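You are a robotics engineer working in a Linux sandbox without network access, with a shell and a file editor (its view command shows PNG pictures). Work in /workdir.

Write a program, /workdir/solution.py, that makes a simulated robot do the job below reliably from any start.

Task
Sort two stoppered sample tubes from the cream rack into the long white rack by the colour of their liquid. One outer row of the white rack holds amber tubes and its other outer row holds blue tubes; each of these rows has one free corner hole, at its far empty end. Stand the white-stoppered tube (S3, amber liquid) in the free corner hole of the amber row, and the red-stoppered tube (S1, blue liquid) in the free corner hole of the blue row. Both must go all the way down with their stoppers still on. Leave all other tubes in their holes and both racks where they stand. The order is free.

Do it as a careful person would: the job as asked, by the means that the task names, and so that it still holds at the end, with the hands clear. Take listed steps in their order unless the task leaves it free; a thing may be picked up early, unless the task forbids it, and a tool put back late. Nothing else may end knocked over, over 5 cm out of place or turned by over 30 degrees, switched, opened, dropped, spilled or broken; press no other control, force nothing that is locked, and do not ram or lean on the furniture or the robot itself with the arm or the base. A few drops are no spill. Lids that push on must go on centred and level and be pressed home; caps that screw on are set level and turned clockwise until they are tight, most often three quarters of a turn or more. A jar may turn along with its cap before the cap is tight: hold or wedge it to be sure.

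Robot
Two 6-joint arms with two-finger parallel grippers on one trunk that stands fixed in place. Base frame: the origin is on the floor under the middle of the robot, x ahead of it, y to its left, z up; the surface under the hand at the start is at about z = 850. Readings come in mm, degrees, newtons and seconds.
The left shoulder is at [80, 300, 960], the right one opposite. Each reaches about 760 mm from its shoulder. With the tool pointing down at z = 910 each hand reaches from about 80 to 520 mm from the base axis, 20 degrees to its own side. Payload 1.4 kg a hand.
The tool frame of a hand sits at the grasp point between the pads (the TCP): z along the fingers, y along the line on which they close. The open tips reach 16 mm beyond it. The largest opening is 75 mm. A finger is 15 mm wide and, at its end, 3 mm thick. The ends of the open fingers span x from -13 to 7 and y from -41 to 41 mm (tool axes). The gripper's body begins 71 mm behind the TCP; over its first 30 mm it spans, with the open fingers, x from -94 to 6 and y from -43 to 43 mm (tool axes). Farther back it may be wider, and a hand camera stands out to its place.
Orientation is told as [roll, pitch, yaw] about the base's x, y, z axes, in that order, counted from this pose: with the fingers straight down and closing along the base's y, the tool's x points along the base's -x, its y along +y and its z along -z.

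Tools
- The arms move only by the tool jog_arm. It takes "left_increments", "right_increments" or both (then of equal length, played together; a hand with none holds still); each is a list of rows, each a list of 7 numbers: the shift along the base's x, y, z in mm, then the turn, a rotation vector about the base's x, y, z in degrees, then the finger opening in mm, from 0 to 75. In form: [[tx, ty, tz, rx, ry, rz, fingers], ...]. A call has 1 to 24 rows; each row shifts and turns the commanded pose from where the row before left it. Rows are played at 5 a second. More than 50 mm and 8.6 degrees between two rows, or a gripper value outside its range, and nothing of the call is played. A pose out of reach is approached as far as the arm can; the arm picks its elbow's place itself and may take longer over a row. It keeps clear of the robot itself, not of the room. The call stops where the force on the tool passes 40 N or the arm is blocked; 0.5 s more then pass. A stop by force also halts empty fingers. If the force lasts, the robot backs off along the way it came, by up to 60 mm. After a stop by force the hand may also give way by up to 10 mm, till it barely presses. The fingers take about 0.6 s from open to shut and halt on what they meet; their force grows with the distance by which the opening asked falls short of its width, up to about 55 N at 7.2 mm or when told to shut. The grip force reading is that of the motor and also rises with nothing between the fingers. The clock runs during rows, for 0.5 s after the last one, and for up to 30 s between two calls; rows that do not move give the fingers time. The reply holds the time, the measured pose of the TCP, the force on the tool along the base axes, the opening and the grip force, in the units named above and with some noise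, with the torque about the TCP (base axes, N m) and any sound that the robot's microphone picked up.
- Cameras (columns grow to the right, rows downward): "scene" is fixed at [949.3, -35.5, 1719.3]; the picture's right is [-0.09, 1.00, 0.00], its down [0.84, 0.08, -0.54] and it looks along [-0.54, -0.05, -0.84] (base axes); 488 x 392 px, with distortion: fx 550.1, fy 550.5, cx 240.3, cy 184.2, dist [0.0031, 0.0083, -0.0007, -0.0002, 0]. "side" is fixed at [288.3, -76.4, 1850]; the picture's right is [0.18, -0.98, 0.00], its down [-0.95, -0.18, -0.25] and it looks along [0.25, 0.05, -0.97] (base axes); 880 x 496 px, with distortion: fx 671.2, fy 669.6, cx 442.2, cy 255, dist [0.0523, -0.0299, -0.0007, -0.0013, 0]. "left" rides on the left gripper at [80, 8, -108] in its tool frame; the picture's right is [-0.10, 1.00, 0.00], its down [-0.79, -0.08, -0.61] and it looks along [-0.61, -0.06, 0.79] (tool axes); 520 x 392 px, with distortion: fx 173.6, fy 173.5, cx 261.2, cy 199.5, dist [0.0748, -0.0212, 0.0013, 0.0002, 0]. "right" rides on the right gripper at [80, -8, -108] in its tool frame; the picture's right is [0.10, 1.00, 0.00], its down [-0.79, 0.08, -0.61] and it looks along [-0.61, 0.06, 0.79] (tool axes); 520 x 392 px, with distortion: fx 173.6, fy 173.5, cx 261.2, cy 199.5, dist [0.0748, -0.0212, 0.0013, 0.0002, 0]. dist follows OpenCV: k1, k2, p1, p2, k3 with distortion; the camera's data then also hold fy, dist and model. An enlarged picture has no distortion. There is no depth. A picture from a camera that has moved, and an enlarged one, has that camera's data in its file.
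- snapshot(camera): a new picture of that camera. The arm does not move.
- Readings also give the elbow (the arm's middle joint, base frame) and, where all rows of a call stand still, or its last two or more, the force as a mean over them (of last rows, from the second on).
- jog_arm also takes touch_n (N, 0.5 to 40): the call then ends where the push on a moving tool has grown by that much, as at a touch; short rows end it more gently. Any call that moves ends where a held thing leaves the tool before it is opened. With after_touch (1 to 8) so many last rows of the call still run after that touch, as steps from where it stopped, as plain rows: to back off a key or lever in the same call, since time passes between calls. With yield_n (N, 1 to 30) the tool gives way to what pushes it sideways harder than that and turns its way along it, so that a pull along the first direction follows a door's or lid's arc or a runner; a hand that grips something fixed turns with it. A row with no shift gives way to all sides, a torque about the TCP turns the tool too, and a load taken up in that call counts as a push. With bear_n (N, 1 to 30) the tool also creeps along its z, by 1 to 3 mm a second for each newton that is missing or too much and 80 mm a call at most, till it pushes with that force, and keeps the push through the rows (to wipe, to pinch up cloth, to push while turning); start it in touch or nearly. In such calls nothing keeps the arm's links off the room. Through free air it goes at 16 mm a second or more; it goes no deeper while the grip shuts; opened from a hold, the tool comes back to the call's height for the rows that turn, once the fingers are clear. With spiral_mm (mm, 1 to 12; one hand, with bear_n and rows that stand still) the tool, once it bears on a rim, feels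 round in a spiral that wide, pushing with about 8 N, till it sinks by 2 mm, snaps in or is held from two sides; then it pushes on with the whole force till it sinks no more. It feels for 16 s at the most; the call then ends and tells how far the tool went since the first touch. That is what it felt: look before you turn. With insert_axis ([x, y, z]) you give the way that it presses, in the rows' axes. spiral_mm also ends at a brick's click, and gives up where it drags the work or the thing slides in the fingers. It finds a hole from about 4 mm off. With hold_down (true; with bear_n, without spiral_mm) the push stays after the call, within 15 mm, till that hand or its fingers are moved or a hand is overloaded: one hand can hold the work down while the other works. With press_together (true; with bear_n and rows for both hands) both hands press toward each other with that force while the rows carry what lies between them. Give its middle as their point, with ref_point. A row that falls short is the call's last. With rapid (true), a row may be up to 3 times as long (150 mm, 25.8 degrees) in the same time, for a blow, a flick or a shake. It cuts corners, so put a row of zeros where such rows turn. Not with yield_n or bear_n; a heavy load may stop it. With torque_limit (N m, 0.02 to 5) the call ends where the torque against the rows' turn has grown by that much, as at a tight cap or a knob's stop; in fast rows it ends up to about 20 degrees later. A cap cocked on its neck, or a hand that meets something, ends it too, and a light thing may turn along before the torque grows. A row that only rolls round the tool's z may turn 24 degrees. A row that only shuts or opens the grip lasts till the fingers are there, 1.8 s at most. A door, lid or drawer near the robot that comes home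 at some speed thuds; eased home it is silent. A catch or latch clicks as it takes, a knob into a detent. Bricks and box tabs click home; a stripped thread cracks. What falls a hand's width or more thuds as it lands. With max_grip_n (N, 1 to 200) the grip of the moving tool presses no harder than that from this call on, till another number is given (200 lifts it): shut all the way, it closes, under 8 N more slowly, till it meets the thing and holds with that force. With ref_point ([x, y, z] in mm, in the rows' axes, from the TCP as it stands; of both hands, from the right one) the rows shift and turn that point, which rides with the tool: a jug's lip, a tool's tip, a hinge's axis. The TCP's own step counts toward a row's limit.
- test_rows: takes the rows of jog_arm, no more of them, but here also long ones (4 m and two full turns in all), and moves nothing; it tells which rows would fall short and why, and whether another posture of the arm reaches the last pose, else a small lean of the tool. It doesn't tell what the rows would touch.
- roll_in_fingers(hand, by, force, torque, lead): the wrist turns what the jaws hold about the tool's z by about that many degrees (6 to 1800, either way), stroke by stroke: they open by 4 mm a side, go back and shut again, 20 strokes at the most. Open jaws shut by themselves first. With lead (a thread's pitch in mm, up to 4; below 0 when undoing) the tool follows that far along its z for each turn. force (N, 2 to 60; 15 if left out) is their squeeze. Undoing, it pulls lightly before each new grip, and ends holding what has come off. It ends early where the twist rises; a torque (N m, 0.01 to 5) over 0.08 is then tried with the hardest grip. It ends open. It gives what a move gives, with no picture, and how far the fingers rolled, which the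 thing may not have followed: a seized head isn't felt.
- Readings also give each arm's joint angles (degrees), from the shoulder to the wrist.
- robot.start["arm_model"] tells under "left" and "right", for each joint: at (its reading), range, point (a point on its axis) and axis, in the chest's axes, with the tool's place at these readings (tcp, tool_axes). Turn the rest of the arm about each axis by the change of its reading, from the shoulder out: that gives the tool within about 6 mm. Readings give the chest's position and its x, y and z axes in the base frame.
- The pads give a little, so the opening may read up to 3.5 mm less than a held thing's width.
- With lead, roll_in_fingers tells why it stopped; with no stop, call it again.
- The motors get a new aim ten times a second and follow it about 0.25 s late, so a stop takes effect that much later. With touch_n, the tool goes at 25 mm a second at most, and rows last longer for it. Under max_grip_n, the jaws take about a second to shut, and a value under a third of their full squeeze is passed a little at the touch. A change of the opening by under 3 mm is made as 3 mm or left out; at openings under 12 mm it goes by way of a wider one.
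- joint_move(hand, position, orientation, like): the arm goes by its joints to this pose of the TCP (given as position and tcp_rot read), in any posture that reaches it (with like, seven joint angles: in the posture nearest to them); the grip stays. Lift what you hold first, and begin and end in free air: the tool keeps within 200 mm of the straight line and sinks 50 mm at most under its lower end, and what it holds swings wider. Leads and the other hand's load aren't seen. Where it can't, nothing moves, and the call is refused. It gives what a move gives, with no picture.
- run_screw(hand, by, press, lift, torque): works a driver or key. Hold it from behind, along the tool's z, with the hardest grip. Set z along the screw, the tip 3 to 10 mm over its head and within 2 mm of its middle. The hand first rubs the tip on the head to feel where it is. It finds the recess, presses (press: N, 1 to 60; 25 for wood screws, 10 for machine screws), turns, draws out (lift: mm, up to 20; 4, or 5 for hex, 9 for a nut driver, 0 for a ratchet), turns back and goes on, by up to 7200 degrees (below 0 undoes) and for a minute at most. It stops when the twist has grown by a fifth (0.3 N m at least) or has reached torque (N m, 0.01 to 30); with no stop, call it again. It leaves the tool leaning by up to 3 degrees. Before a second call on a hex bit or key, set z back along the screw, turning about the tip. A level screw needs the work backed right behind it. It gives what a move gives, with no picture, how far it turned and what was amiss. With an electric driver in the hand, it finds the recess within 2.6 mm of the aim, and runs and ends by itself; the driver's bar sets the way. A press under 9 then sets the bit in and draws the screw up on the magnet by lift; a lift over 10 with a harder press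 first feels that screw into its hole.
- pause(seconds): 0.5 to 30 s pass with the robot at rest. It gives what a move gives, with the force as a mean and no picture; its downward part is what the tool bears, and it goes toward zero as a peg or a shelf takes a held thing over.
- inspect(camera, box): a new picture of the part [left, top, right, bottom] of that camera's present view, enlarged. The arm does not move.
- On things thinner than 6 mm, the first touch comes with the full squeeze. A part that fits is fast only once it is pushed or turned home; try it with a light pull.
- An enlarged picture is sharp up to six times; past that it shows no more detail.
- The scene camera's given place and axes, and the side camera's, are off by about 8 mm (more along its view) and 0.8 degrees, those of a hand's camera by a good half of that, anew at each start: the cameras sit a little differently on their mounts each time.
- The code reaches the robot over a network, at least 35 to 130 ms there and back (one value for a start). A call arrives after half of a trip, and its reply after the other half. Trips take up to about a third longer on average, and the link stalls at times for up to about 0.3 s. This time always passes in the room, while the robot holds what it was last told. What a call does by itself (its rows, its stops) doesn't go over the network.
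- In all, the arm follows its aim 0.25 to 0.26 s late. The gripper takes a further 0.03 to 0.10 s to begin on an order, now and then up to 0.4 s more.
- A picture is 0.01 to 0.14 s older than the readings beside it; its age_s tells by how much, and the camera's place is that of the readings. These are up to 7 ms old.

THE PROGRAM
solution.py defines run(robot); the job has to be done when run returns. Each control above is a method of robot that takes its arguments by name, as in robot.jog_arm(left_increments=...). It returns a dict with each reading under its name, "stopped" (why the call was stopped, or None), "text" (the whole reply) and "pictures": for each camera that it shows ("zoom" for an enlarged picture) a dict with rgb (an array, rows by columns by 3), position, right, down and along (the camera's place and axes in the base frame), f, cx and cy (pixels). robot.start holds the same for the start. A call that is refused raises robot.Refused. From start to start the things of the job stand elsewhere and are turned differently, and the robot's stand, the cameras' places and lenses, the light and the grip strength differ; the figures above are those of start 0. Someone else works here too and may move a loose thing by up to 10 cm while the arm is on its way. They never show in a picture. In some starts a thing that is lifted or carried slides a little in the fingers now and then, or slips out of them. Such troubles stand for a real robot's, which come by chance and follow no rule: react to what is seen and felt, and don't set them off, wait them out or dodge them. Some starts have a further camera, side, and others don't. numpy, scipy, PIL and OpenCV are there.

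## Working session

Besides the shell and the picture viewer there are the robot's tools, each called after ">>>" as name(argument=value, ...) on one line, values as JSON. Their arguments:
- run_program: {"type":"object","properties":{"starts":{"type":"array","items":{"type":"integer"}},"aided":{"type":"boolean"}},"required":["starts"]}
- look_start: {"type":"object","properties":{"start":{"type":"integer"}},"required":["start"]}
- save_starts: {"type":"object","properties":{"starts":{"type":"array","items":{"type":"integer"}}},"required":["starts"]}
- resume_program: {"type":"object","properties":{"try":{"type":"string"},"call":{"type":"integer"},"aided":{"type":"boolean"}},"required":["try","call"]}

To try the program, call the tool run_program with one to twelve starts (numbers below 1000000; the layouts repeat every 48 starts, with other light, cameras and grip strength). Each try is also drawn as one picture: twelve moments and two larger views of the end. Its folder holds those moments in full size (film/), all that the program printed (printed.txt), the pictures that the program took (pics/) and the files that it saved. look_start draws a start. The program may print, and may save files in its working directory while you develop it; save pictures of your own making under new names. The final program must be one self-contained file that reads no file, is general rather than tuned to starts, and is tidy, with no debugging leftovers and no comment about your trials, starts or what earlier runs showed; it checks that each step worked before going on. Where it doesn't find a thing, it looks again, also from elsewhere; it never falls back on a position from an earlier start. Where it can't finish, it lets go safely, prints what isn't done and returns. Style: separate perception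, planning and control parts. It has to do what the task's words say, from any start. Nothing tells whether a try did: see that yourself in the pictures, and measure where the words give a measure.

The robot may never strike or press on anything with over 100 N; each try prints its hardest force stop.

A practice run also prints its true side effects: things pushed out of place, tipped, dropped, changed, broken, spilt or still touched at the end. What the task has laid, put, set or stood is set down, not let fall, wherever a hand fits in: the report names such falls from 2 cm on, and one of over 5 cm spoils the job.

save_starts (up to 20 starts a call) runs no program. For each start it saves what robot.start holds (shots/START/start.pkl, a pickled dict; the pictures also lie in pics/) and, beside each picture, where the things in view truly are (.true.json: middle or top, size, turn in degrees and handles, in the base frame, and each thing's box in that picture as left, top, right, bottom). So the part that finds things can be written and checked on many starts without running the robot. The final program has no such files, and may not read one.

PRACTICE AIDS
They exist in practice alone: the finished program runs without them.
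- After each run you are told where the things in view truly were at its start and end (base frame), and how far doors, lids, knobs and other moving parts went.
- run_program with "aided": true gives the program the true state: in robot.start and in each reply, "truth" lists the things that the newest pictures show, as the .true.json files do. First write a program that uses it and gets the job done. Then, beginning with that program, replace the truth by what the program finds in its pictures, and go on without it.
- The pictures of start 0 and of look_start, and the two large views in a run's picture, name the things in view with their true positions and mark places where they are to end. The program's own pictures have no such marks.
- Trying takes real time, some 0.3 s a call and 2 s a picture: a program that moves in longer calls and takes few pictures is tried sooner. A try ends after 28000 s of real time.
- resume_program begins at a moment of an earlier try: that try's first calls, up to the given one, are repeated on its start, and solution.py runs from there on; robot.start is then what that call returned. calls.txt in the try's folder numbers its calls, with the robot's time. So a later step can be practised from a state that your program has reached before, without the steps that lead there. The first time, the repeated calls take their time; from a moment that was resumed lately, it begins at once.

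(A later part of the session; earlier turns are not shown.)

```bash
cd /workdir && cat src/d_kinematics.py src/e_planner.py src/f_control.py
```

```text
# ----------------------------------------------------------------------------- planning

STRAIGHTEST_ELBOW = np.radians(20.0)
GRIP_POINT = np.array([FINGER_EDGE, 0.0, 13.5])     # where a held tube crosses the fingers' lower edge
PICK_OPENING, RELEASE_OPENING = 30.0, 26.0
TRAVEL_Z = TABLE_Z + 265.0      # a hand at this height carries a tube over everything in the racks


class Chain:
    """Kinematics of one arm, from the model that the robot gives."""

    def __init__(self, start, hand):
        model = start["arm_model"][hand]
        chest = frame(np.array(start["chest axes"]).T, start["chest position"])
        self.used = [i for i, (low, high) in enumerate(model["range"]) if high > low]
        self.home = np.radians(model["at"])[self.used]
        self.limits = np.radians(model["range"])[self.used]
        self.points = apply(chest, model["point"])[self.used]
        self.axes = unit(np.array(model["axis"])[self.used] @ chest[:3, :3].T)
        self.tool = chest @ frame(np.array(model["tool_axes"]).T, model["tcp"])
        self.base = self.points[0] * (1, 1, 0)
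        shoulder, elbow, wrist, _, hand_joint = self.points[1:]
        hub = hand_joint + self.axes[5] * ((self.points[4] - hand_joint) @ self.axes[5])
        self.hub = apply(inverse(self.tool), hub)       # where the last two axes meet
        self.link = np.linalg.norm(hub - wrist)
        self.span = np.linalg.norm(elbow - shoulder) + np.linalg.norm(wrist - elbow) - 3.5

    def forward(self, joints):
        """The tool's pose, the Jacobian, and a point on each joint's axis."""
        pose, points, axes = np.eye(4), np.empty((6, 3)), np.empty((6, 3))
        for i, angle in enumerate(joints - self.home):
            points[i], axes[i] = apply(pose, self.points[i]), pose[:3, :3] @ self.axes[i]
            pose = pose @ nudge(np.r_[0, 0, 0, self.axes[i] * angle], self.points[i])
        pose = pose @ self.tool
        return pose, np.r_[np.cross(axes, pose[:3, 3] - points).T, axes.T], points

    def pose(self, joints):
        return self.forward(joints)[0]

    def solve(self, pose, joints, by_wrist=False):
        """Joint angles for a pose, from a first guess, and how far (mm) they fall short of it.

        By the wrist, the first joint stays as it is and the tool turns about the vertical instead.
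        """
        weights = np.array([1.0, 1.0, 1.0, 200.0, 200.0, 0.0 if by_wrist else 200.0])
        low, high = self.limits.T + [[0.03], [-0.03]]
        low[2] = STRAIGHTEST_ELBOW
        for _ in range(40):
            reached, jacobian, _ = self.forward(joints)
            error = difference(pose, reached) * weights
            if np.abs(error).max() < 0.02:
                break
            jacobian = jacobian * weights[:, None]
            jacobian[:, 0] *= not by_wrist
            step = np.linalg.solve(jacobian.T @ jacobian + 4 * np.eye(6), jacobian.T @ error)
            moved = np.clip(joints + step * min(1, 0.4 / np.abs(step).max()), low, high)
            if np.abs(moved - joints).max() < 1e-5:
                break
            joints = moved
        return joints, np.linalg.norm(error)

    def spare_reach(self, pose):
        """How much farther the wrist could be from the shoulder than it is in this pose."""
        hub = apply(pose, self.hub)
        outward = unit((hub - self.base) * (1, 1, 0))
        normal = np.cross(UP, outward)
        wrist = hub - self.link * unit(pose[:3, 2] - normal * (pose[:3, 2] @ normal))
        offset = self.points[1] - self.base
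        return self.span - np.linalg.norm(wrist - self.base - np.hypot(*offset[:2]) * outward - offset[2] * UP)

    def within_reach(self, pose, spare=8.0):
        """The pose, drawn toward the arm's upright axis as far as that is needed."""
        inward = unit((self.base - pose[:3, 3]) * (1, 1, 0))
        for _ in range(6):
            pose = frame(None, inward * max(spare - self.spare_reach(pose), 0)) @ pose
        return pose

    def can_take(self, pose):
        """Whether the joints' ranges allow this pose, or the nearest one in reach."""
        guess = np.r_[np.radians(self.bearing(pose[:3, 3])), self.home[1:3], 0.0, self.home[4:]]
        return self.solve(self.within_reach(pose), guess)[1] < 1.0

    def bearing(self, point):
        """Direction (degrees) of a point from the arm's upright axis."""
        return np.degrees(np.arctan2(point[1] - self.base[1], point[0] - self.base[0]))

    def sweep(self, a, b, shift=25.0, swing=5.0):
        """Poses from a (left out) to b, on an arc round the arm's upright axis."""
        spins = [nudge(np.r_[0, 0, 0, np.radians(self.bearing(pose[:3, 3])) * UP], self.base) for pose in (a, b)]
        near, far = inverse(spins[0]) @ a, inverse(spins[1]) @ b
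        whole, local = difference(b, a), difference(far, near)
        spin = turn_vector(spins[1][:3, :3] @ spins[0][:3, :3].T)
        count = int(np.ceil(max(np.linalg.norm(whole[:3]) / shift, np.degrees(np.linalg.norm(whole[3:])) / swing, 1)))
        return [nudge(np.r_[0, 0, 0, spin * t], self.base) @ spins[0] @ nudge(local * t, near[:3, 3]) @ near
                for t in np.arange(1, count + 1) / count]


Slot = namedtuple("Slot", "rack hole")
Plan = namedtuple("Plan", "cost hand pitch pick_turn place_turn")


def slot_point(places, slot, height):
    """The point on a hole's axis at this height over the table."""
    return apply(places[slot.rack], (*slot.hole, height))


def grip_height(pitch):
    """How far over a tube's bottom the fingers take it, so that they hold the glass and not the stopper."""
    sin, cos = np.sin(np.radians(pitch)), np.cos(np.radians(pitch))
    return TUBE_LENGTH - max(24.0 / sin, 16.5 / (sin - cos))


def grip_pose(chain, bottom, pitch, aside):
    """The tool's pose at an upright tube; aside (degrees) turns it out of the arm's plane."""
    rotation = tool_rotation(pitch, chain.bearing(bottom) + aside)
    return frame(rotation, bottom + grip_height(pitch) * UP - rotation @ GRIP_POINT)


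def carry_pose(chain, bottom, held, aside):
    """The tool's pose that holds a tube upright with its bottom there; held is the tube's pose on the tool."""
    pitch = np.degrees(np.arctan2(-held[0, 2], -held[2, 2]))
    rotation = tool_rotation(pitch, chain.bearing(bottom) + aside)
    rotation = turn_onto(rotation @ held[:3, 2], UP) @ rotation
    return frame(rotation, bottom - rotation @ held[:3, 3])


def look_pose(chain, point, distance, dip, aside=0.0):
    """A pose from which the hand's camera looks down at a point; dip and aside are in degrees."""
    yaw = chain.bearing(point) + aside
    sight = tool_rotation(90 - dip, yaw)[:, 2]
    rotation = tool_rotation(78 - dip, yaw)
    return chain.within_reach(frame(rotation, point - distance * sight - rotation @ (80, 0, -108)), 15.0)


def clearance(pose, shape, places, own):
    """The room (mm) that is left round the gripper beyond its margins; own is the slot that it works at."""
    def gap(sideways, upward):
        return np.where((sideways > 0) & (upward > 0), np.hypot(sideways, upward), np.maximum(sideways, upward))

    gaps = []
    for rack, place in places.items():
        points = apply(inverse(place) @ pose, shape[:, :3])
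        gaps.append(points[:, 2] - 4.0)
        for middle, half, top in rack.blocks:
            gaps.append(gap((np.abs(points[:, :2] - middle) - half).max(1), points[:, 2] - top) - 6.5)
        for hole, top in rack.tubes.items():
            if (rack, hole) != own:
                gaps.append(gap(np.hypot(*(points[:, :2] - hole).T) - STOPPER_RADIUS, points[:, 2] - top) - 6.0)
    return (np.min(gaps, 0) - shape[:, 3]).min()


def release_height(chain, camera_y, places, slot, held, aside):
    """How near to its seat a tube can be lowered before the gripper would touch something."""
    shape = gripper_points(RELEASE_OPENING, camera_y)
    seated = carry_pose(chain, slot_point(places, slot, slot.rack.seat), held, aside)
    height = 0.0
    while height < 60 and (room := clearance(frame(None, height * UP) @ seated, shape, places, slot)) < -0.2:
        height += max(-room, 1.0)
    return height


def plan_transfer(hand, places, source, target):
    """The best way for this hand to take a tube from one slot to another, or None."""
    def strain(pose):
        spare = chain.spare_reach(pose)
        return 0.02 * max(30 - spare, 0) ** 2 + (np.inf if spare < -15 else 0)

    def best_turn(cost_and_pose):
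        options = sorted((*cost_and_pose(aside), aside) for aside in range(-24, 25, 8))
        return next(((cost, aside) for cost, _, pose, aside in options if cost < np.inf and chain.can_take(pose)),
                    (np.inf, 0))

    def picking(aside):
        pose = grip_pose(chain, slot_point(places, source, source.rack.seat), pitch, aside)
        room = clearance(pose, shape, places, source)
        cost = strain(frame(None, 55 * UP) @ pose) + 0.3 * max(5 - room, 0) ** 2 + (np.inf if room < -5 else 0)
        return cost + 0.01 * aside ** 2, aside, pose

    def placing(aside):
        pose = carry_pose(chain, slot_point(places, target, target.rack.top + 8), held, aside)
        height = release_height(chain, hand.camera_y, places, target, held, aside) if strain(pose) < np.inf else np.inf
        return strain(pose) + 0.2 * max(height - 10, 0) ** 2 + 0.015 * aside ** 2, aside, pose

    chain, shape, plans = hand.chain, gripper_points(PICK_OPENING, hand.camera_y), []
    for pitch in range(64, 100, 2):
        bottom = slot_point(places, source, source.rack.seat)
        held = inverse(grip_pose(chain, bottom, pitch, 0)) @ frame(None, bottom)
        pick_cost, pick_turn = best_turn(picking)
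        if pick_cost < np.inf:
            place_cost, place_turn = best_turn(placing)
            plans.append(Plan(pick_cost + place_cost + 0.04 * (pitch - 60) ** 2, hand, pitch, pick_turn, place_turn))
    return min((plan for plan in plans if plan.cost < np.inf), key=lambda plan: plan.cost, default=None)


# ----------------------------------------------------------------------------- control

GRIP_LIMIT = 1.5        # N; a light grip lets a tube pivot in the fingers before it can drag a rack
LIGHT_SQUEEZE = (3.0, 10.0)     # what the grip force should read then
GLASS_WIDTHS = (9.0, 12.4)      # what the opening reads when the pads are on a tube's glass
CREEP_PACE = 0.8        # mm a row
JOINT_PLAY = np.radians([0.2, 0.76, 0.27, 0.24, 0.25, 0.25])    # how far friction lets each joint trail its aim


class Trouble(Exception):
    """A step didn't work out."""


class Arm:
    """Drives one arm. Its poses are as the motors read them."""

    def __init__(self, robot, side):
        self.robot, self.side = robot, side
        self.chain = Chain(robot.start, side)
        self.read(robot.start)
        self.slack = np.zeros(6)    # how far each joint's aim lies ahead of it
        self.opening = 75.0

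    def read(self, reply):
        roll, pitch, yaw = reply[self.side + "_tcp_rot"]
        self.pose = frame(tool_rotation(-pitch, yaw, roll), reply[self.side + "_position"])
        self.joints = np.radians(reply[self.side + "_joint angles"])[self.chain.used]
        self.width, self.squeeze = reply[self.side + "_gripper_width"], reply[self.side + "_finger_force"]

    @property
    def command(self):
        return self.chain.pose(self.joints + self.slack)

    def play(self, commands, **options):
        """Commands these poses one after the other and reads where the arm got to."""
        steps = [difference(b, a) for a, b in zip([self.command, *commands], commands)]
        rows = [[*map(float, step[:3]), *map(float, np.degrees(step[3:])), float(self.opening)] for step in steps]
        for first in range(0, len(rows), 24):
            reply = self.robot.jog_arm(**{self.side + "_increments": rows[first:first + 24]}, **options)
            self.read(reply)
            if reply["stopped"]:
                self.slack = np.zeros(6)
                raise Trouble(f"the {self.side} arm was stopped: {reply['stopped']}")
            if "out of reach" in reply["text"]:     # the rest of the rows wasn't played
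                return

    def go(self, *poses, pace=25.0):
        """Commands a path through these poses, in rows of at most pace mm."""
        path = [step for a, b in zip([self.command, *poses], poses) for step in self.chain.sweep(a, b, pace)]
        aim, slack = self.joints + self.slack, self.slack
        for pose in path:
            last, aim = aim, self.chain.solve(pose, aim)[0]
            slack = np.clip(slack + aim - last, -JOINT_PLAY, JOINT_PLAY)
        self.play(path)
        self.slack = slack

    def ease(self, shift, spin=(0, 0, 0), about=None, pace=CREEP_PACE, by_wrist=False):
        """Shifts the tool and turns it about a point, taking up each joint's play before that joint is to move."""
        def goal(part):
            return self.chain.within_reach(nudge(np.r_[shift, spin] * part, centre) @ start, -2.0)

        start = self.chain.pose(self.joints)
        centre = start[:3, 3] + (0 if about is None else about - self.pose[:3, 3])
        end = self.chain.solve(goal(1.0), self.joints, by_wrist)[0]
        length = max(np.linalg.norm(shift), 150 * np.linalg.norm(spin), 150 * np.abs(end - self.joints).max(), 1.0)
        count, path = int(np.ceil(length / pace)), [self.joints]
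        for part in np.arange(1, count + 1) / count:
            path.append(self.chain.solve(goal(part), path[-1], by_wrist)[0])
        leads = JOINT_PLAY * np.clip(np.diff(path, axis=0) * count / np.radians(0.05), -1, 1)
        aims = [self.joints + (self.slack + leads[0]) / 2, self.joints + leads[0], *(path[1:] + leads)]
        self.play([self.chain.pose(aim) for aim in aims], yield_n=30)
        way = np.sign(leads[-1])
        followed = (self.joints - path[0]) * way > np.radians(0.15)
        self.slack = np.where(followed, way * JOINT_PLAY, np.clip(aims[-1] - self.joints, -JOINT_PLAY, JOINT_PLAY))

    def rise(self, height):
        """Lifts the hand straight up, and slowly, since a soft arm dips as it starts on a quick move."""
        self.ease(height * UP, pace=2.5)

    def set_opening(self, opening):
        self.opening = opening
        self.play([self.command] * 2)

    def grip(self):
        self.opening = 0.0
        self.play([self.command] * 9, max_grip_n=GRIP_LIMIT)

    def holding(self):
        return self.opening == 0 and self.width > GLASS_WIDTHS[0]
```

```bash
cd /workdir && cat src/g_hand.py src/h_skills.py
```

```text
class Hand(Arm):
    """An arm that steers by its camera.

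    The motors read a pose that is some way off, so each hand keeps its own places for the racks,
    and the tilt that sets the racks upright in its pictures.
    """

    def __init__(self, robot, side):
        super().__init__(robot, side)
        self.lens = View(robot.start["pictures"][side])
        self.mount = inverse(self.pose) @ self.lens.pose
        self.camera_y = self.mount[1, 3]
        self.tilt = np.eye(3)
        self.places = {}
        self.colour = None      # the sample in the fingers
        self.held = None        # and its pose on the tool

    def tool(self):
        return frame(self.tilt @ self.pose[:3, :3], self.pose[:3, 3])

    def camera(self):
        return self.tool() @ self.mount

    def tube_in(self, rack):
        """The held tube's pose in a rack's frame."""
        return inverse(self.places[rack]) @ self.tool() @ self.held

    def zoom(self, points, margin=8.0):
        return enlarge(self.robot, self.side, self.lens, points, margin)

    def snapshot(self):
        return View(self.robot.snapshot(camera=self.side)["pictures"][self.side])

    def calibrate(self):
        """Finds where the camera sits on the tool; the fingers have to be open before something light."""
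        tips = [[FINGER_EDGE, side * 42, z] for side in (-1, 1) for z in (-25, FINGER_REACH + 8)]
        mount = find_mount(self.zoom(apply(inverse(self.mount), tips)), self.mount, self.width)
        if mount is not None:
            self.mount = mount
        return mount is not None

    def note(self, rack, seen):
        """Takes in that the rack has this pose in the camera's frame."""
        self.tilt = turn_onto((self.pose @ self.mount @ seen)[:3, 2], UP)
        self.places[rack] = self.camera() @ seen

    def in_sight(self, rack, pose):
        """The points on a rack's edges that the camera has in view."""
        points = apply(pose, rack.edges[:, :3])
        return points[self.lens.inside(self.lens.pixels(points), -20)]

    def locate(self, rack, wide=False):
        """Finds a rack near where it is expected; returns the picture and the rack's pose in it."""
        expected, fits = inverse(self.camera()) @ self.places[rack], []
        for swing in (0.2,) if wide else (0.0, 0.12):
            pose = fit_rack(self.snapshot(), rack, expected, swing)[0] if swing else expected
            points = self.in_sight(rack, pose)
            if len(points) < 60:
                continue
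            if wide:
                points = np.r_[points, apply(pose, np.insert(rack.holes.reshape(-1, 2), 2, rack.seat + 115, axis=1))]
            view = self.zoom(points)
            for search in (0.03, 0.08):
                fits.append((*fit_rack(view, rack, pose, search), view))
                if fits[-1][1] > GOOD_FIT:
                    break
            if fits[-1][1] > GOOD_FIT:
                break
        pose, score, view = max(fits, key=lambda fit: fit[1], default=(None, 0, None))
        if score < FAIR_FIT:
            raise Trouble(f"the {self.side} camera doesn't see the {rack.name} rack where it should be")
        self.note(rack, pose)
        return view, pose

    def track(self, rack):
        """Follows a rack after a short move."""
        expected = inverse(self.camera()) @ self.places[rack]
        points = self.in_sight(rack, expected)
        if len(points) >= 60:
            pose, score = fit_rack(self.zoom(points), rack, expected, 0.0)
            shift = apply(pose @ inverse(expected), points.mean(0)) - points.mean(0)
            if score > FAIR_FIT and np.linalg.norm(shift) < 4.0:
                return self.note(rack, pose)
        self.locate(rack)

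    def fit_tube(self, parts, spread):
        """Finds how the tube lies in the fingers, from a picture of each of these stretches of it."""
        if not self.holding():
            raise Trouble("the tube has left the fingers")
        in_camera = inverse(self.mount) @ self.held
        sights = [(self.zoom(apply(in_camera, np.outer(part, UP)), 4.0), self.mount) for part in parts]
        axis = self.held[:3, 2]
        across = unit(np.cross((0, 1, 0), axis))
        pivot = frame(np.c_[across, np.cross(axis, across), axis], apply(self.held, 80 * UP))
        held, edges, liquid = TubeFit(sights, self.colour, self.held, pivot, (*spread, 0.001)).best()
        if min(edges) < 0.45 or liquid < 0.1:
            return False
        self.held = held
        return True

    def measure_tube(self, afresh=False):
        """Measures the held tube by its two ends, after a view of all of it if it may lie far off."""
        ends = ((75, 118), (-14, 30)), (1.5, 0.5, 0.7, 0.005, 0.025)
        if not afresh and self.fit_tube(*ends):
            return
        if not (self.fit_tube(((-25, 125),), (2.0, 1.0, 6.0, 0.03, 0.08)) and self.fit_tube(*ends)):
            raise Trouble("the tube doesn't show between the fingers")

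    def sight(self, rack, points):
        """An enlarged picture of points in a rack's frame, and the camera's pose in that frame."""
        pose = inverse(self.camera()) @ self.places[rack]
        return self.zoom(apply(pose, points), 4.0), inverse(pose)

    def cross_check(self, watcher, rack):
        """Measures the held tube against a rack with this hand's camera and another's, which gives its depth."""
        def hidden(points, eye):
            return rack.hidden(points, eye) | behind_fingers(apply(to_tool, points), apply(to_tool, eye), self.width)

        to_tool, tube = inverse(self.tool()) @ self.places[rack], self.tube_in(rack)
        sights = [hand.sight(rack, apply(tube, np.outer((-8, 118), UP))) for hand in (watcher, self)]
        spread = (1.2, 1.2, 1.5, 0.02, 0.02, 0.001)
        tube, edges, _ = TubeFit(sights, self.colour, tube, tube @ frame(None, 75 * UP), spread, hidden).best()
        if edges[0] < 0.3 or edges[1] < 0.15:
            raise Trouble("the two cameras don't agree on the tube")
        self.held = to_tool @ tube

    def find_standing(self, slot, colour):
        """The pose, in its rack's frame, of a stoppered tube that stands in a slot; None if none shows there."""
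        seated = frame(None, (*slot.hole, slot.rack.seat))
        sights = [self.sight(slot.rack, apply(seated, np.outer((0, 145), UP)))]
        spread = (0.6, 0.6, 12.0, 0.012, 0.012, 0.001)
        tube, edges, _ = TubeFit(sights, colour, seated, seated, spread, slot.rack.hidden).best()
        return tube if edges[0] > 0.35 else None

    def watch(self, slot):
        """Goes to where the camera sees a slot and a tube over it from the side, clear of the other hand."""
        self.travel(look_pose(self.chain, slot_point(self.places, slot, slot.rack.top + 40), 370.0, 26.0))
        self.locate(slot.rack, wide=True)

    def as_read(self, pose, spare=0.0):
        """What to command for a pose, drawn into the arm's reach."""
        return self.chain.within_reach(frame(self.tilt.T @ pose[:3, :3], pose[:3, 3]), spare)

    def travel(self, pose):
        """Goes to a pose by way of a height at which nothing is in the way."""
        pose = self.as_read(pose)
        ends = [frame(end[:3, :3], (*end[:2, 3], max(end[2, 3], TRAVEL_Z))) for end in (self.command, pose)]
        self.go(*map(self.chain.within_reach, ends), pose)

    def look_at(self, slot, aside=0.0):
        """Goes to where the camera has a slot's rack in full view, and finds the rack."""
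        distance, dip = (280.0, 43.0) if self.holding() else (250.0, 35.0)
        self.travel(look_pose(self.chain, slot_point(self.places, slot, slot.rack.top), distance, dip, aside))
        return self.locate(slot.rack, wide=True)

    def approach(self, pose, gain=1.0, pace=8.0):
        """Moves by what lies between the tool, as it was last seen, and a pose."""
        error = gain * difference(pose, self.tool())
        self.ease(error[:3], error[3:] * (np.abs(error[3:]).max() > 0.008), pace=pace)


def pick(hand, plan, slot, colour):
    """Takes a tube by its glass, just under the stopper."""
    def goal(height):
        bottom = slot_point(hand.places, slot, slot.rack.seat + height)
        return grip_pose(hand.chain, bottom, plan.pitch, plan.pick_turn)

    def settle(height, sideways, upward, gain):
        for _ in range(8):
            error = difference(goal(height), hand.tool())[:3]
            if np.hypot(*error[:2]) < sideways and abs(error[2]) < upward:
                return
            hand.ease(gain * error, pace=4.0)
            hand.locate(slot.rack)
        if np.linalg.norm(error) > 2 * np.hypot(sideways, upward):
            raise Trouble("the hand doesn't come to rest at the tube")

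    hand.opening = 44.0
    hand.go(hand.as_read(goal(72)))
    hand.locate(slot.rack)
    hand.approach(goal(52))
    hand.locate(slot.rack)
    settle(48, 3.0, 8.0, 0.9)
    hand.opening = PICK_OPENING
    for height in (32, 16, 6):
        hand.approach(goal(height))
        hand.locate(slot.rack)
    lower = 0.0
    for _ in range(6):
        settle(-lower, 1.4, 1.8, 0.75)
        hand.grip()
        if GLASS_WIDTHS[0] < hand.width < GLASS_WIDTHS[1] and LIGHT_SQUEEZE[0] < hand.squeeze < LIGHT_SQUEEZE[1]:
            break
        if hand.width > GLASS_WIDTHS[1] and hand.squeeze > LIGHT_SQUEEZE[0]:    # the pads are on the stopper
            lower = 4.0
        hand.set_opening(PICK_OPENING)
        hand.locate(slot.rack)
    else:
        raise Trouble("the fingers don't close lightly on the glass")
    hand.track(slot.rack)
    hand.colour = colour
    hand.held = inverse(hand.tool()) @ frame(None, slot_point(hand.places, slot, slot.rack.seat))


def misalignment(hand, slot):
    """The held tube's point at a rack's plates, that point's offset from the hole's axis, and the tube's lean."""
    tube = hand.tube_in(slot.rack)
    middle = slot.rack.top if tube[2, 3] > slot.rack.guide + 12 else slot.rack.guide
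    point = max(middle - tube[2, 3], LEDGE) * UP
    return point, apply(tube, point)[:2] - slot.hole, np.cross(UP, tube[:3, 2])


def beyond(error, slack):
    """What is left of an error that is worth correcting."""
    return error * np.clip(np.linalg.norm(error) / slack - 0.5, 0, 1)


def follow_axis(hand, slot, rise, aim=(0, 0), gain=1.0, pace=CREEP_PACE, watcher=None):
    """One slow step of the held tube along a hole's axis, which also takes out a part of its misalignment."""
    point, offset, lean = misalignment(hand, slot)
    to_base = hand.places[slot.rack][:3, :3]
    shift = to_base @ np.r_[0.7 * gain * beyond(aim - offset, 0.4), rise]
    spin = -0.5 * gain * to_base @ beyond(lean, 0.005)
    hand.ease(shift, spin, apply(hand.tool() @ hand.held, point), pace, by_wrist=np.linalg.norm(offset) < 4)
    if not hand.holding():
        raise Trouble("the tube has left the fingers")
    hand.track(slot.rack)
    if watcher:
        hand.cross_check(watcher, slot.rack)


def draw_out(hand, slot, step, pace, watcher=None):
    """Eases the held tube up along a hole's axis till it is clear of the hole."""
    for _ in range(30):
        if hand.tube_in(slot.rack)[2, 3] > slot.rack.top + 4:
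            return
        follow_axis(hand, slot, step, pace=pace, watcher=watcher)
    raise Trouble("the tube doesn't come out of its hole")


def align(hand, plan, slot):
    """Brings the held tube upright over a hole, by way of a pose from which the camera sees more of the rack."""
    def goal(height):
        return carry_pose(hand.chain, slot_point(hand.places, slot, slot.rack.top + height), hand.held, plan.place_turn)

    high = goal(62)
    back = unit(high[:3, 2] * (-1, -1, 0))
    hand.go(hand.as_read(nudge(np.r_[55 * back, np.radians(12) * np.cross(back, UP)], high[:3, 3]) @ high, 8.0))
    hand.locate(slot.rack)
    for height in (50, 36):
        hand.approach(goal(height))
        with contextlib.suppress(Trouble):      # from up here the rack may lie under the camera's view
            hand.locate(slot.rack)
    hand.approach(goal(24))
    hand.locate(slot.rack)


def hover(hand, watcher, slot):
    """Eases the held tube down to a hole's mouth."""
    watcher.track(slot.rack)
    hand.cross_check(watcher, slot.rack)
    for _ in range(16):
        gap = hand.tube_in(slot.rack)[2, 3] - slot.rack.top
        off = np.linalg.norm(misalignment(hand, slot)[1])
        if gap < 3.5 and off < 1.5:
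            return
        rise = -0.3 * (gap - 6) if gap < 10 and off > 1.5 else -min(0.4 * gap + 0.5, 6)
        follow_axis(hand, slot, rise, watcher=watcher)
    raise Trouble("the tube doesn't come to rest over its hole")


def lower(hand, watcher, plan, slot):
    """Eases the held tube down a hole as far as the hand fits; False if it sticks on the way."""
    rack, centre = slot.rack, HoleCentre()
    lag = waited = catches = 0      # how far the command has gone on without the tube; steps spent on centring it
    for _ in range(70):
        height, offset = hand.tube_in(rack)[2, 3], misalignment(hand, slot)[1]
        end = rack.seat + release_height(hand.chain, hand.camera_y, hand.places, slot, hand.held, plan.place_turn)
        if height < end + 2.0:
            return True
        gap = min((gap for gap in height + LEDGE - np.array([rack.top, rack.guide]) if gap > -1.5), default=np.inf)
        if lag > (3.5 if gap < 1.5 else 9):
            if gap > 1.5 or catches == 6:
                break
            centre.note(offset, WALL_PLAY, BOTTOM_PLAY)
            rise, waited, catches = lag + 1.5, 0, catches + 1
        elif gap < 4 and lag < 1.5 and waited < 4 and np.linalg.norm(centre.aim() - offset) > 0.55:
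            rise, waited = 0.0, waited + 1
        else:
            rise, waited = -min(np.clip(gap / 2.2, 2.2, 6), 0.6 * (height - end) + 0.8), waited * (gap < 4)
        follow_axis(hand, slot, rise, centre.aim(), gain=float(lag < 1.5), watcher=watcher)
        lag = 0 if height - hand.tube_in(rack)[2, 3] > 0.8 or rise > 0 else lag - rise
    return False


def place(hand, watcher, plan, slot):
    """Stands the held tube in a slot and backs away."""
    hand.measure_tube(afresh=True)
    align(hand, plan, slot)
    for _ in range(3):
        hover(hand, watcher, slot)
        if lower(hand, watcher, plan, slot):
            break
        draw_out(hand, slot, 6.0, CREEP_PACE, watcher)
        follow_axis(hand, slot, 12.0, pace=3.0)
    else:
        raise Trouble("the tube sticks in its hole")
    hand.set_opening(RELEASE_OPENING)
    hand.colour = hand.held = None
    hand.rise(45.0)
```

```bash
cd /workdir && cat src/i_job.py dbg.py; cat m.sh; cat ed.py
```

```text
# ----------------------------------------------------------------------------- the job

NAMES = {BLUE: "S1 (blue, red stopper)", AMBER: "S3 (amber, white stopper)"}
ATTEMPTS = 5


class Job:
    def __init__(self, robot):
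        self.robot = robot
        self.hands = [Hand(robot, side) for side in ("left", "right")]
        self.cream, self.white = cream_rack(), white_rack()
        self.rows_read = False
        self.sources = {}   # the cream rack's hole of each sample
        self.plan = None    # for the sample that was picked last
        self.done = set()

    def goal(self, colour):
        return Slot(self.white, self.white.goals[colour])

    def nearest_hand(self, rack, point=(0, 0)):
        return min(self.hands, key=lambda hand: np.linalg.norm(apply(hand.places[rack], (*point, 0)) - hand.chain.base))

    def other_hand(self, hand):
        return self.hands[hand is self.hands[0]]

    def park(self, hand):
        yaw = 40.0 if hand.side == "left" else -10.0
        hand.travel(frame(tool_rotation(65, yaw), hand.chain.base + turn(np.radians(yaw) * UP) @ (420, 0, TRAVEL_Z + 10)))

    def get_ready(self):
        """Lifts the hands off the table and finds how their cameras sit."""
        for hand in self.hands:
            hand.go(frame(None, 30 * UP) @ hand.command, frame(tool_rotation(25, 0), hand.command[:3, 3] + 140 * UP))
            for pitch, yaw in ((80, 0), (92, 0), (80, 15), (80, -15), (65, 0)):
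                hand.go(frame(tool_rotation(pitch, yaw), hand.chain.base + (470, 0, TRAVEL_Z + 10)))
                if hand.calibrate():
                    break

    def survey(self):
        """Finds both racks with the fixed cameras."""
        for hand in self.hands:
            self.park(hand)
        cameras = [name for name in ("side", "scene") if name in self.robot.start["pictures"]]
        for rack, models in ((self.cream, [self.cream]), (self.white, [white_rack(), white_rack(mirrored=True)])):
            place = find_rack(self.robot, cameras, models)
            if place is None:
                raise Trouble(f"the {rack.name} rack isn't seen")
            for hand in self.hands:
                hand.places[rack] = same_way_round(place, hand.places.get(rack, place))

    def read_rows(self):
        """Sees from near by which row of the white rack holds which colour, and at which end."""
        hand = self.nearest_hand(self.white)
        place = hand.places[self.white]
        hand.travel(look_pose(hand.chain, apply(place, 80 * UP), 300.0, 33.0))
        models = [white_rack(), white_rack(mirrored=True)]
        _, rack, pose = best_model(hand.snapshot(), models, inverse(hand.camera()) @ place, 0.2)
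        score, rack, pose = best_model(hand.zoom(apply(pose, rack.corners)), models, pose, 0.02)
        if score < GOOD_FIT:
            raise Trouble("the white rack's rows aren't made out")
        hand.note(rack, pose)
        self.other_hand(hand).places[rack] = same_way_round(place, hand.places[rack])
        for each in self.hands:
            del each.places[self.white]
        self.white, self.rows_read = rack, True
        self.park(hand)

    def find_samples(self):
        """Sees from two sides what stands in the cream rack."""
        hand = self.nearest_hand(self.cream)
        self.park(self.other_hand(hand))
        tubes, samples = read_rack([hand.look_at(Slot(self.cream, (0, 0)), aside) for aside in (14, -14)], self.cream)
        self.cream.tubes = {hole: self.cream.seat + TUBE_LENGTH + STOPPER_HEIGHT * (hole in samples.values())
                            for hole in tubes}
        self.sources = {colour: Slot(self.cream, hole) for colour, hole in samples.items()}

    def fetch(self, colour):
        """Takes a sample out of the cream rack, with the hand that suits it; returns that hand."""
        source, target = self.sources[colour], self.goal(colour)
        plans = [plan_transfer(hand, hand.places, source, target) for hand in self.hands]
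        plan = min(filter(None, plans), key=lambda plan: plan.cost, default=None)
        if plan is None:
            raise Trouble("neither hand reaches both holes")
        hand = plan.hand
        self.park(self.other_hand(hand))
        hand.look_at(source)
        self.plan = plan_transfer(hand, hand.places, source, target) or plan
        pick(hand, self.plan, source, colour)
        del source.rack.tubes[source.hole]
        draw_out(hand, source, 11.0, 2.5)
        return hand

    def deliver(self, hand, slot):
        """Stands the held sample in a slot while the other hand watches."""
        hand.look_at(slot)
        self.other_hand(hand).watch(slot)
        place(hand, self.other_hand(hand), self.plan, slot)

    def is_home(self, hand, colour):
        """Whether a sample is seen all the way down in its hole, with its stopper on."""
        goal = self.goal(colour)
        for aside in (0, 15):
            hand.look_at(goal, aside)
            tube = hand.find_standing(goal, colour)
            if tube is not None and abs(tube[2, 3] - goal.rack.seat) < 2.5:
                goal.rack.tubes[goal.hole] = goal.rack.seat + TUBE_LENGTH + STOPPER_HEIGHT
                return True
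        return False

    def finish(self, hand):
        """Delivers the sample that a hand holds, and checks on it."""
        colour = hand.colour
        self.deliver(hand, self.goal(colour))
        if not self.is_home(hand, colour):
            raise Trouble(f"{NAMES[colour]} isn't seen all the way down in its hole")
        self.done.add(colour)

    def work(self):
        """Looks at how things stand, and does what is left to do."""
        self.survey()
        if not self.rows_read:
            self.read_rows()
        for hand in self.hands:
            if hand.holding():
                self.finish(hand)
        self.find_samples()
        for colour in NAMES:
            if colour in self.done:
                continue
            goal = self.goal(colour)
            if colour in self.sources:
                self.finish(self.fetch(colour))
            elif self.is_home(self.nearest_hand(goal.rack, goal.hole), colour):
                self.done.add(colour)
        if len(self.done) < len(NAMES):
            raise Trouble("a sample isn't seen in either rack")

    def back_off(self):
        """Takes both hands up out of the racks after something went wrong."""
        for hand in self.hands:
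            if hand.opening == 0 and not hand.holding():
                hand.colour = hand.held = None
                hand.set_opening(RELEASE_OPENING)
            for slot in (self.goal(hand.colour), self.sources.get(hand.colour)) if hand.holding() else ():
                if slot and np.linalg.norm(misalignment(hand, slot)[1]) < 8.0:
                    with contextlib.suppress(Trouble):
                        draw_out(hand, slot, 6.0, CREEP_PACE)
            if hand.pose[2, 3] < TABLE_Z + 200:
                hand.rise(TABLE_Z + 210 - hand.pose[2, 3])

    def run(self):
        self.get_ready()
        for _ in range(ATTEMPTS):
            try:
                self.work()
                break
            except (Trouble, self.robot.Refused) as trouble:
                print(trouble)
                self.back_off()
        for hand in self.hands:
            self.park(hand)
        for colour, name in NAMES.items():
            print(name, "is in its hole" if colour in self.done else "is NOT in its hole")


def run(robot):
    Job(robot).run()


# ---- development logging
import pickle,time,traceback,functools
np.set_printoptions(precision=1,suppress=True,linewidth=200)
LOG=open('log.txt','w'); T0=time.time(); DATA=[]; CALLS=[0]; LAST={}
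import re
def log(*a): print(f'[{CALLS[0]}]',re.sub(r' +',' ',' '.join(map(str,a))).replace('[ ','[').replace(' ]',']'),file=LOG,flush=True)
def wrap(owner,name,after):
    old=getattr(owner,name) if isinstance(owner,type) else globals()[name]
    @functools.wraps(old)
    def new(*a,**k):
        r=old(*a,**k); after(r,*a,**k); return r
    setattr(owner,name,new) if isinstance(owner,type) else globals().__setitem__(name,new)
def announce(name):
    old=globals()[name]
    def new(*a,**k):
        log('>>',name); CUR['slot']=next((x for x in a if isinstance(x,Slot)),None); r=old(*a,**k); log('<<',name,r); return r
    globals()[name]=new
CUR={'slot':None}; BAD=[]
for n in ('pick','align','hover','lower','draw_out','place'): announce(n)
wrap(None,'fit_rack',lambda r,*a,**k:LAST.setdefault('s',[]).append(round(float(r[1]),2)))
def state(h):
    s=CUR['slot']; o=''
    if s:
        if h.held is None:
            T=h.tool(); e=apply(T,GRIP_POINT)-slot_point(h.places,s,s.rack.seat); o=f'grip pt {turn(-np.radians(h.chain.bearing(T[:3,3]))*UP)@e} pitch {np.degrees(np.arccos(-T[2,2])):.1f}'
        else:
            T=inverse(h.places[s.rack])@h.tool()@h.held; o=f'tip {T[:3,3]-np.r_[s.hole,s.rack.top]} lean {np.degrees(T[:2,2])}'
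    return o+f' lead {difference(h.command,h.pose)[:3]} w {h.width} spare {h.chain.spare_reach(h.command):.0f}'
wrap(Hand,'locate',lambda r,h,rack,wide=False:log(h.side[0],rack.name,LAST.pop('s',None),state(h),(f'place {h.places[rack][:3,3]} tilt {np.degrees(turn_vector(h.tilt))}' if wide else '')))
wrap(Hand,'track',lambda r,h,rack:log(h.side[0],LAST.pop('s',None),state(h)) if h.holding() else LAST.pop('s',None))
_fa=follow_axis
SCENE=False
def follow_axis(h,slot,rise,aim=(0,0),gain=1.0,pace=CREEP_PACE,watcher=None):
    p0=h.pose[2,3]; _fa(h,slot,rise,aim,gain,pace,watcher)
    _,o,l=misalignment(h,slot); T=h.tube_in(slot.rack)
    log('M' if slot.rack.name=='white' else 'C',f'{rise:.1f}','g' if gain else '-',f'dz {h.pose[2,3]-p0:.1f} z {T[2,3]-slot.rack.top:.1f}','off',o,'g',apply(T,72*UP)[:2]-slot.hole,'aim',np.array(aim),'in',inverse(h.held)[:3,3],f'sp {h.chain.spare_reach(h.pose):.0f}',LAST.get('tf'))
    if SCENE and watcher:
        if 'scene' not in LAST: LAST['scene']=View(h.robot.start['pictures']['scene'])
        v=LAST['scene']; P=apply(inverse(v.pose)@watcher.places[slot.rack],[(*slot.hole,z) for z in (40,220)])
        enlarge(h.robot,'scene',v,P,10); DATA.append((CALLS[0],h.colour,slot.hole,T,watcher.places[slot.rack])); pickle.dump(DATA,open('scene.pkl','wb'))
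wrap(TubeFit,'best',lambda r,f:LAST.update(tf=np.array(r[1])*100//1))
wrap(TubeFit,'best',lambda r,f:log('  tube',100*np.array(r[1])//1,round(r[2],2),'moved tip',apply(inverse(f.pivot)@r[0],0*UP)-apply(inverse(f.pivot)@f.start,0*UP),'top',apply(inverse(f.pivot)@r[0],100*UP)-apply(inverse(f.pivot)@f.start,100*UP)))
wrap(Hand,'calibrate',lambda r,h:log('mount',h.side,r,h.mount[:3,3]))
wrap(Arm,'grip',lambda r,h:log('GRIP',h.width,h.squeeze))
wrap(None,'search_rack',lambda r,robot,cam,whole,models:log('search',cam,models[0].name,LAST.pop('s',None),None if r[1] is None else ((whole.pose@r[2])[:3,3],np.degrees(turn_vector((whole.pose@r[2])[:3,:3])))))
wrap(None,'best_model',lambda r,*a:log('models',LAST.pop('s',None)))
wrap(None,'read_rack',lambda r,*a:log('contents',np.array(r[0]).tolist(),{k:np.array(v).tolist() for k,v in r[1].items()}))
wrap(Hand,'find_standing',lambda r,h,s,c:log('standing',None if r is None else r[:3,3]-np.r_[s.hole,s.rack.seat]))
_he=hole_evidence; EV=[]
def hole_evidence(*a):
    r=_he(*a); EV.append(r)
    if len(EV)==12: log('glass',[round(float(e[0]),2) for e in EV]); EV.clear()
    return r
wrap(None,'plan_transfer',lambda r,h,*a:log('plan',h.side,r and (round(r.cost),*r[2:])))
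wrap(Trouble,'__init__',lambda r,s,*a:log('TROUBLE',*a,LAST.pop('s',None)))
class Proxy:
    def __init__(s,robot): s._r=robot; s.start=robot.start; s.Refused=robot.Refused
    def __getattr__(s,n):
        def call(**k):
            if len(BAD)>1: raise SystemError('blow-up?')
            CALLS[0]+=1; t=time.time(); r=getattr(s._r,n)(**k)
            LAST.update({h:r.get(h+'_wrist_force') for h in ('left','right')}); LAST['truth']=r.get('truth')
            if n=='jog_arm' and time.time()-t>20+4*len(k.get('left_increments') or k.get('right_increments'))*.2: log('SLOW',time.time()-t); BAD.append(1)
            if r.get('stopped'): log('STOPPED',r['stopped'])
            for line in r['text'].splitlines():
                if any(w in line for w in ('sound','thud','click','heard','short')): log('TEXT',line[:200])
            return r
        return call
_run=run
def run(robot):
    try: _run(Proxy(robot))
    except Exception: log(traceback.format_exc()[-700:]); print(traceback.format_exc()[-120:])
    log('real',round(time.time()-T0))
#!/bin/bash
for r in "$@"; do echo == $r; grep -E "\] M |SLOW|TROUB|<< hover|<< lower|Error|standing|TEXT|GRIP" runs/$r/log.txt | sed -e 's/\] M /] /' -e 's/\. / /g' -e 's/\.\]/]/g' -e 's/-0 /0 /g' -e 's/-0\]/0]/g' -e 's/ aim \[0 0\]//' -e 's/^\[\([0-9]*\)\]/\1/' | cut -c1-120; done
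def sub(f,a,b):
    f='/workdir/'+(f if f.endswith('.py') else __import__('glob').glob(f'/workdir/src/{f}_*.py')[0][9:])
    s=open(f).read(); assert s.count(a)==1,(f,s.count(a),a); open(f,'w').write(s.replace(a,b))
def between(f,a,b,new):
    f='/workdir/'+(f if f.endswith('.py') else __import__('glob').glob(f'/workdir/src/{f}_*.py')[0][9:])
    s=open(f).read(); assert s.count(a)==1,(f,s.count(a),a); i=s.index(a); j=s.index(b,i+1) if b else len(s); open(f,'w').write(s[:i]+new+s[j:])
```

```bash
cd /workdir && ls runs | tail -20 && ./m.sh 041_start8 | head -90; cat t49.py
```

```text
038_start9
039_start1
040_start1
040_start3
040_start8
040_start9
041_start0
041_start1
041_start2
041_start3
041_start4
041_start6
041_start8
041_start9
042_start6
043_start6
044_start6
045_start6
046_start6
047_start6
== 041_start8
40 GRIP 11.2 18.6
43 GRIP 11.7 3.2
80 -6.0 g dz -6.2 z 18.1 off [-0.2 0.7] g [-0.1 0.2] in [-8.1 1.9 85] sp 75 [78 83]
84 -6.0 g dz -5.7 z 12.4 off [0 0] g [0 -0.3] in [-8.2 2 85] sp 79 [82 82]
88 -5.5 g dz -6.0 z 6.4 off [-0.8 0.2] g [-0.4 -0.2] in [-8.3 2.1 85.1] sp 82 [80 80]
92 -3.1 g dz -5.2 z 1.2 off [0.5 0.2] g [0.4 0] in [-8.3 2.2 85] sp 86 [81 81]
92 << hover None
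96 -3.1 g dz 0.0 z 1.5 off [0.6 -0.3] g [0.3 -0.6] in [-8.6 2.3 84.8] sp 86 [78 85]
100 -3.2 - dz -2.5 z -0.6 off [0.7 -0.5] g [0.3 -0.7] in [-8.7 2.3 84.7] sp 87 [74 85]
104 -2.3 g dz -1.7 z -3.1 off [1 0] g [0.6 -0.1] in [-8.7 2.3 84.8] sp 89 [77 85]
108 0.0 g dz -0.9 z -4.1 off [-1.1 0] g [-1.1 -0.1] in [-8.9 2.3 84.7] sp 89 [78 87]
112 0.0 g dz -2.3 z -5.5 off [-0.9 -0.1] g [-0.7 -0.3] in [-8.9 2.3 84.8] sp 89 [78 89]
116 0.0 g dz 1.2 z -4.5 off [0.6 -0.1] g [0.7 -0.1] in [-8.8 2.2 84.8] sp 89 [77 87]
120 0.0 g dz 1.7 z -3.4 off [0.3 -1.4] g [0.2 -1.3] in [-9 2.4 84.8] sp 89 [71 83]
124 -2.2 g dz -2.7 z -6.3 off [0 -0.3] g [-0.2 -0.3] in [-8.9 2.4 84.8] sp 91 [75 85]
128 -2.2 g dz -2.5 z -7.9 off [-0.6 -0.2] g [-0.7 -0.2] in [-8.9 2.5 84.8] sp 92 [73 85]
132 -6.0 g dz -2.9 z -10.7 off [-0.9 -0.7] g [-1 -0.7] in [-9.2 2.5 84.7] sp 94 [65 91]
136 -6.0 g dz -6.7 z -17.5 off [0.1 -0.1] g [0.2 -0.1] in [-9.2 2.4 84.7] sp 96 [57 80]
140 -6.0 g dz -5.4 z -22.2 off [0.5 -0.5] g [-0.1 -0.6] in [-9.6 2.6 84.5] sp 99 [50 76]
144 -6.0 g dz -6.4 z -28.6 off [-0.2 -0.9] g [-0.1 -0.8] in [-10 2.6 84.4] sp 102 [47 80]
148 -4.9 g dz -6.1 z -34.8 off [-1.8 -1.1] g [-0.7 -0.6] in [-9.6 2.5 84.6] sp 104 [47 70]
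152 -2.2 g dz -2.9 z -37.4 off [-0.1 -0.3] g [-0.2 -0.3] in [-9.5 2.3 84.6] sp 106 [51 79]
156 -2.2 g dz -0.1 z -37.6 off [0.4 -0.4] g [0.1 -0.4] in [-9.5 2.4 84.6] sp 106 [51 83]
160 -2.2 - dz -2.6 z -40.1 off [0.2 -0.2] g [-0.3 -0.4] in [-9.6 2.5 84.6] sp 108 [47 77]
164 -2.2 g dz -2.0 z -42.5 off [0.8 -0.1] g [0.5 -0.3] in [-9.7 2.5 84.6] sp 108 [46 84]
168 -6.0 g dz -6.6 z -49.2 off [-0.2 -0.1] g [-0.6 -0.2] in [-10 2.6 84.5] sp 110 [44 78]
172 -3.8 g dz -2.5 z -51.6 off [-0.6 -1.3] g [-0.7 -1.1] in [-10.1 2.8 84.5] sp 112 [30 70]
176 -2.3 g dz -2.8 z -54.0 off [-0.8 -1.3] g [-0.9 -1.2] in [-10.2 2.8 84.4] sp 113 [31 75]
176 << lower True
182 standing [-0.2 -0.3 0.2]
202 GRIP 11.9 5.1
231 TROUBLE the right camera doesn't see the white rack where it should be [0.33, 0.32, 0.17, 0.17, 0.37]
242 -6.0 g dz -5.6 z 20.6 off [-1.7 -0.8] g [-0.8 -0.8] in [-8.7 -7.6 83.4] sp 92 [82 88]
246 -6.0 g dz -8.9 z 11.4 off [0.6 0.5] g [0.8 0.7] in [-8.6 -7.7 83.6] sp 96 [82 82]
250 -5.1 g dz -5.1 z 6.7 off [0.4 -0.3] g [0.6 -0.1] in [-9 -8 83.3] sp 100 [76 79]
254 -3.2 g dz -3.9 z 2.8 off [0.2 -0.4] g [0.4 -0.1] in [-9.1 -8.1 83.3] sp 103 [77 81]
254 << hover None
258 -3.8 g dz -3.0 z 0.2 off [0.5 -0.2] g [0.7 0] in [-9.1 -8.1 83.2] sp 105 [76 79]
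262 -2.7 g dz -1.8 z -1.9 off [0.1 -0.2] g [0.2 0] in [-9.1 -8.2 83.2] sp 106 [76 81]
266 -2.2 g dz -2.9 z -4.7 off [-0.3 -0.2] g [-0.2 0] in [-9.1 -8.1 83.2] sp 108 [81 83]
270 -2.2 g dz -2.4 z -6.8 off [-0.2 -0.1] g [-0.3 0] in [-9.1 -8.2 83.2] sp 109 [80 85]
274 -2.2 g dz -1.5 z -8.6 off [-0.1 -0.1] g [-0.2 0.1] in [-9.1 -8.2 83.3] sp 109 [81 86]
278 -6.0 g dz -3.5 z -11.9 off [0 -0.1] g [-0.1 0.1] in [-9.1 -8.2 83.2] sp 110 [82 88]
282 -6.0 g dz -6.9 z -18.9 off [0.8 0] g [0.3 0.2] in [-9.1 -8.2 83.3] sp 114 [71 91]
286 -6.0 g dz -4.9 z -24.1 off [0.6 0.4] g [0.1 0.2] in [-9.1 -8.1 83.3] sp 115 [77 87]
290 -6.0 g dz -4.9 z -29.3 off [1.6 -0.4] g [1.6 -0.4] in [-8.4 -7.4 83.5] sp 117 [82 88]
294 -4.6 g dz -4.4 z -33.0 off [0.1 0.4] g [0 0.7] in [-9 -8.2 83.2] sp 120 [75 83]
298 -3.0 g dz -2.1 z -35.0 off [0.4 0.2] g [0.3 0.7] in [-9.2 -8.4 83.1] sp 120 [77 77]
302 -2.2 g dz -4.3 z -39.7 off [0.4 0.4] g [0.2 0.4] in [-9 -8.1 83.3] sp 121 [78 76]
306 -2.2 g dz -0.8 z -40.3 off [0.6 -0.7] g [0.3 -0.5] in [-9 -8.2 83.4] sp 121 [83 78]
310 -2.2 - dz -3.0 z -43.3 off [0.8 0.8] g [0.2 0.6] in [-8.9 -8.2 83.4] sp 123 [73 79]
314 -5.5 g dz -4.4 z -47.8 off [1.2 0.5] g [0.1 -0.2] in [-8.7 -8 83.6] sp 124 [60 85]
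318 -3.3 g dz -2.3 z -50.4 off [1 0.4] g [0.2 0.1] in [-8.6 -8 83.7] sp 123 [47 86]
318 << lower True
324 standing [-0.1 0.2 1.7]
from t14 import *
import re
white=white_rack(); white.tubes[white.goals[BLUE]]=148
def seq(run,side,first,last):
    P=pics('runs/'+run); L=open(f'runs/{run}/log.txt').read()
    calls=[int(c) for c in re.findall(rf'\[(\d+)\] {side} (?:white )?\[',L) if first<=int(c)<=last]
    m=[m for m in re.finditer(rf'\[(\d+)\] {side} white .*place \[(.*?)\] tilt \[(.*?)\]',L) if int(m.group(1))<=first][-1]
    place,tilt=[np.array(m.group(i).split(),float) for i in (2,3)]
    return [(c,load(P[c])) for c in calls],place,tilt
H=np.r_[white.goals[AMBER],120]
for run,first,last in (('041_start3',185,296),('041_start9',260,372)):
    S,place,tilt=seq(run,'r',first,last)
    c,v=S[0]; cam=frame(turn(np.radians(tilt))@v.pose[:3,:3],v.pose[:3,3])
    p0,sc=fit_rack(v,white,inverse(cam)@frame(None,place),0.15); print(run,c,sc)
    res={}
    for name,spread,graze in (('old',None,0),('g',(15,.06),.12),('t',(.4,.002),0),('gt',(.4,.002),.12),('gtt',(.2,.001),.12)):
        W=S[0][1].pose@p0; out=[]
        for c,v in S[1:]:
            e=inverse(v.pose)@W
            if spread is None: p,sc=fit_rack(v,white,e,0)
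            else:
                def cov(pts,eye): return white.is_rim&(np.abs(unit(eye-pts)[:,2])<graze)
                f=RackFit(v,white,e,cov); p=f.refine(e,(3,2,2,1.2,1,.8,.6),spread); sc=f.score(p)
            Wn=v.pose@p; d=apply(Wn,H)-apply(W,H); los=unit((apply(W,H)-v.pose[:3,3])*(1,1,0))
            out.append((d@los,d@np.cross(UP,los),d[2],np.degrees(np.linalg.norm(difference(Wn,W)[3:])),sc)); W=Wn
        o=np.array(out)[3:]; print(name,'rms depth,lat,z,deg',np.round(np.sqrt((o[:,:4]**2).mean(0)),2).tolist(),'max',np.abs(o[:,:3]).max(0),'score',round(o[:,4].mean(),2),round(o[:,4].min(),2))
```

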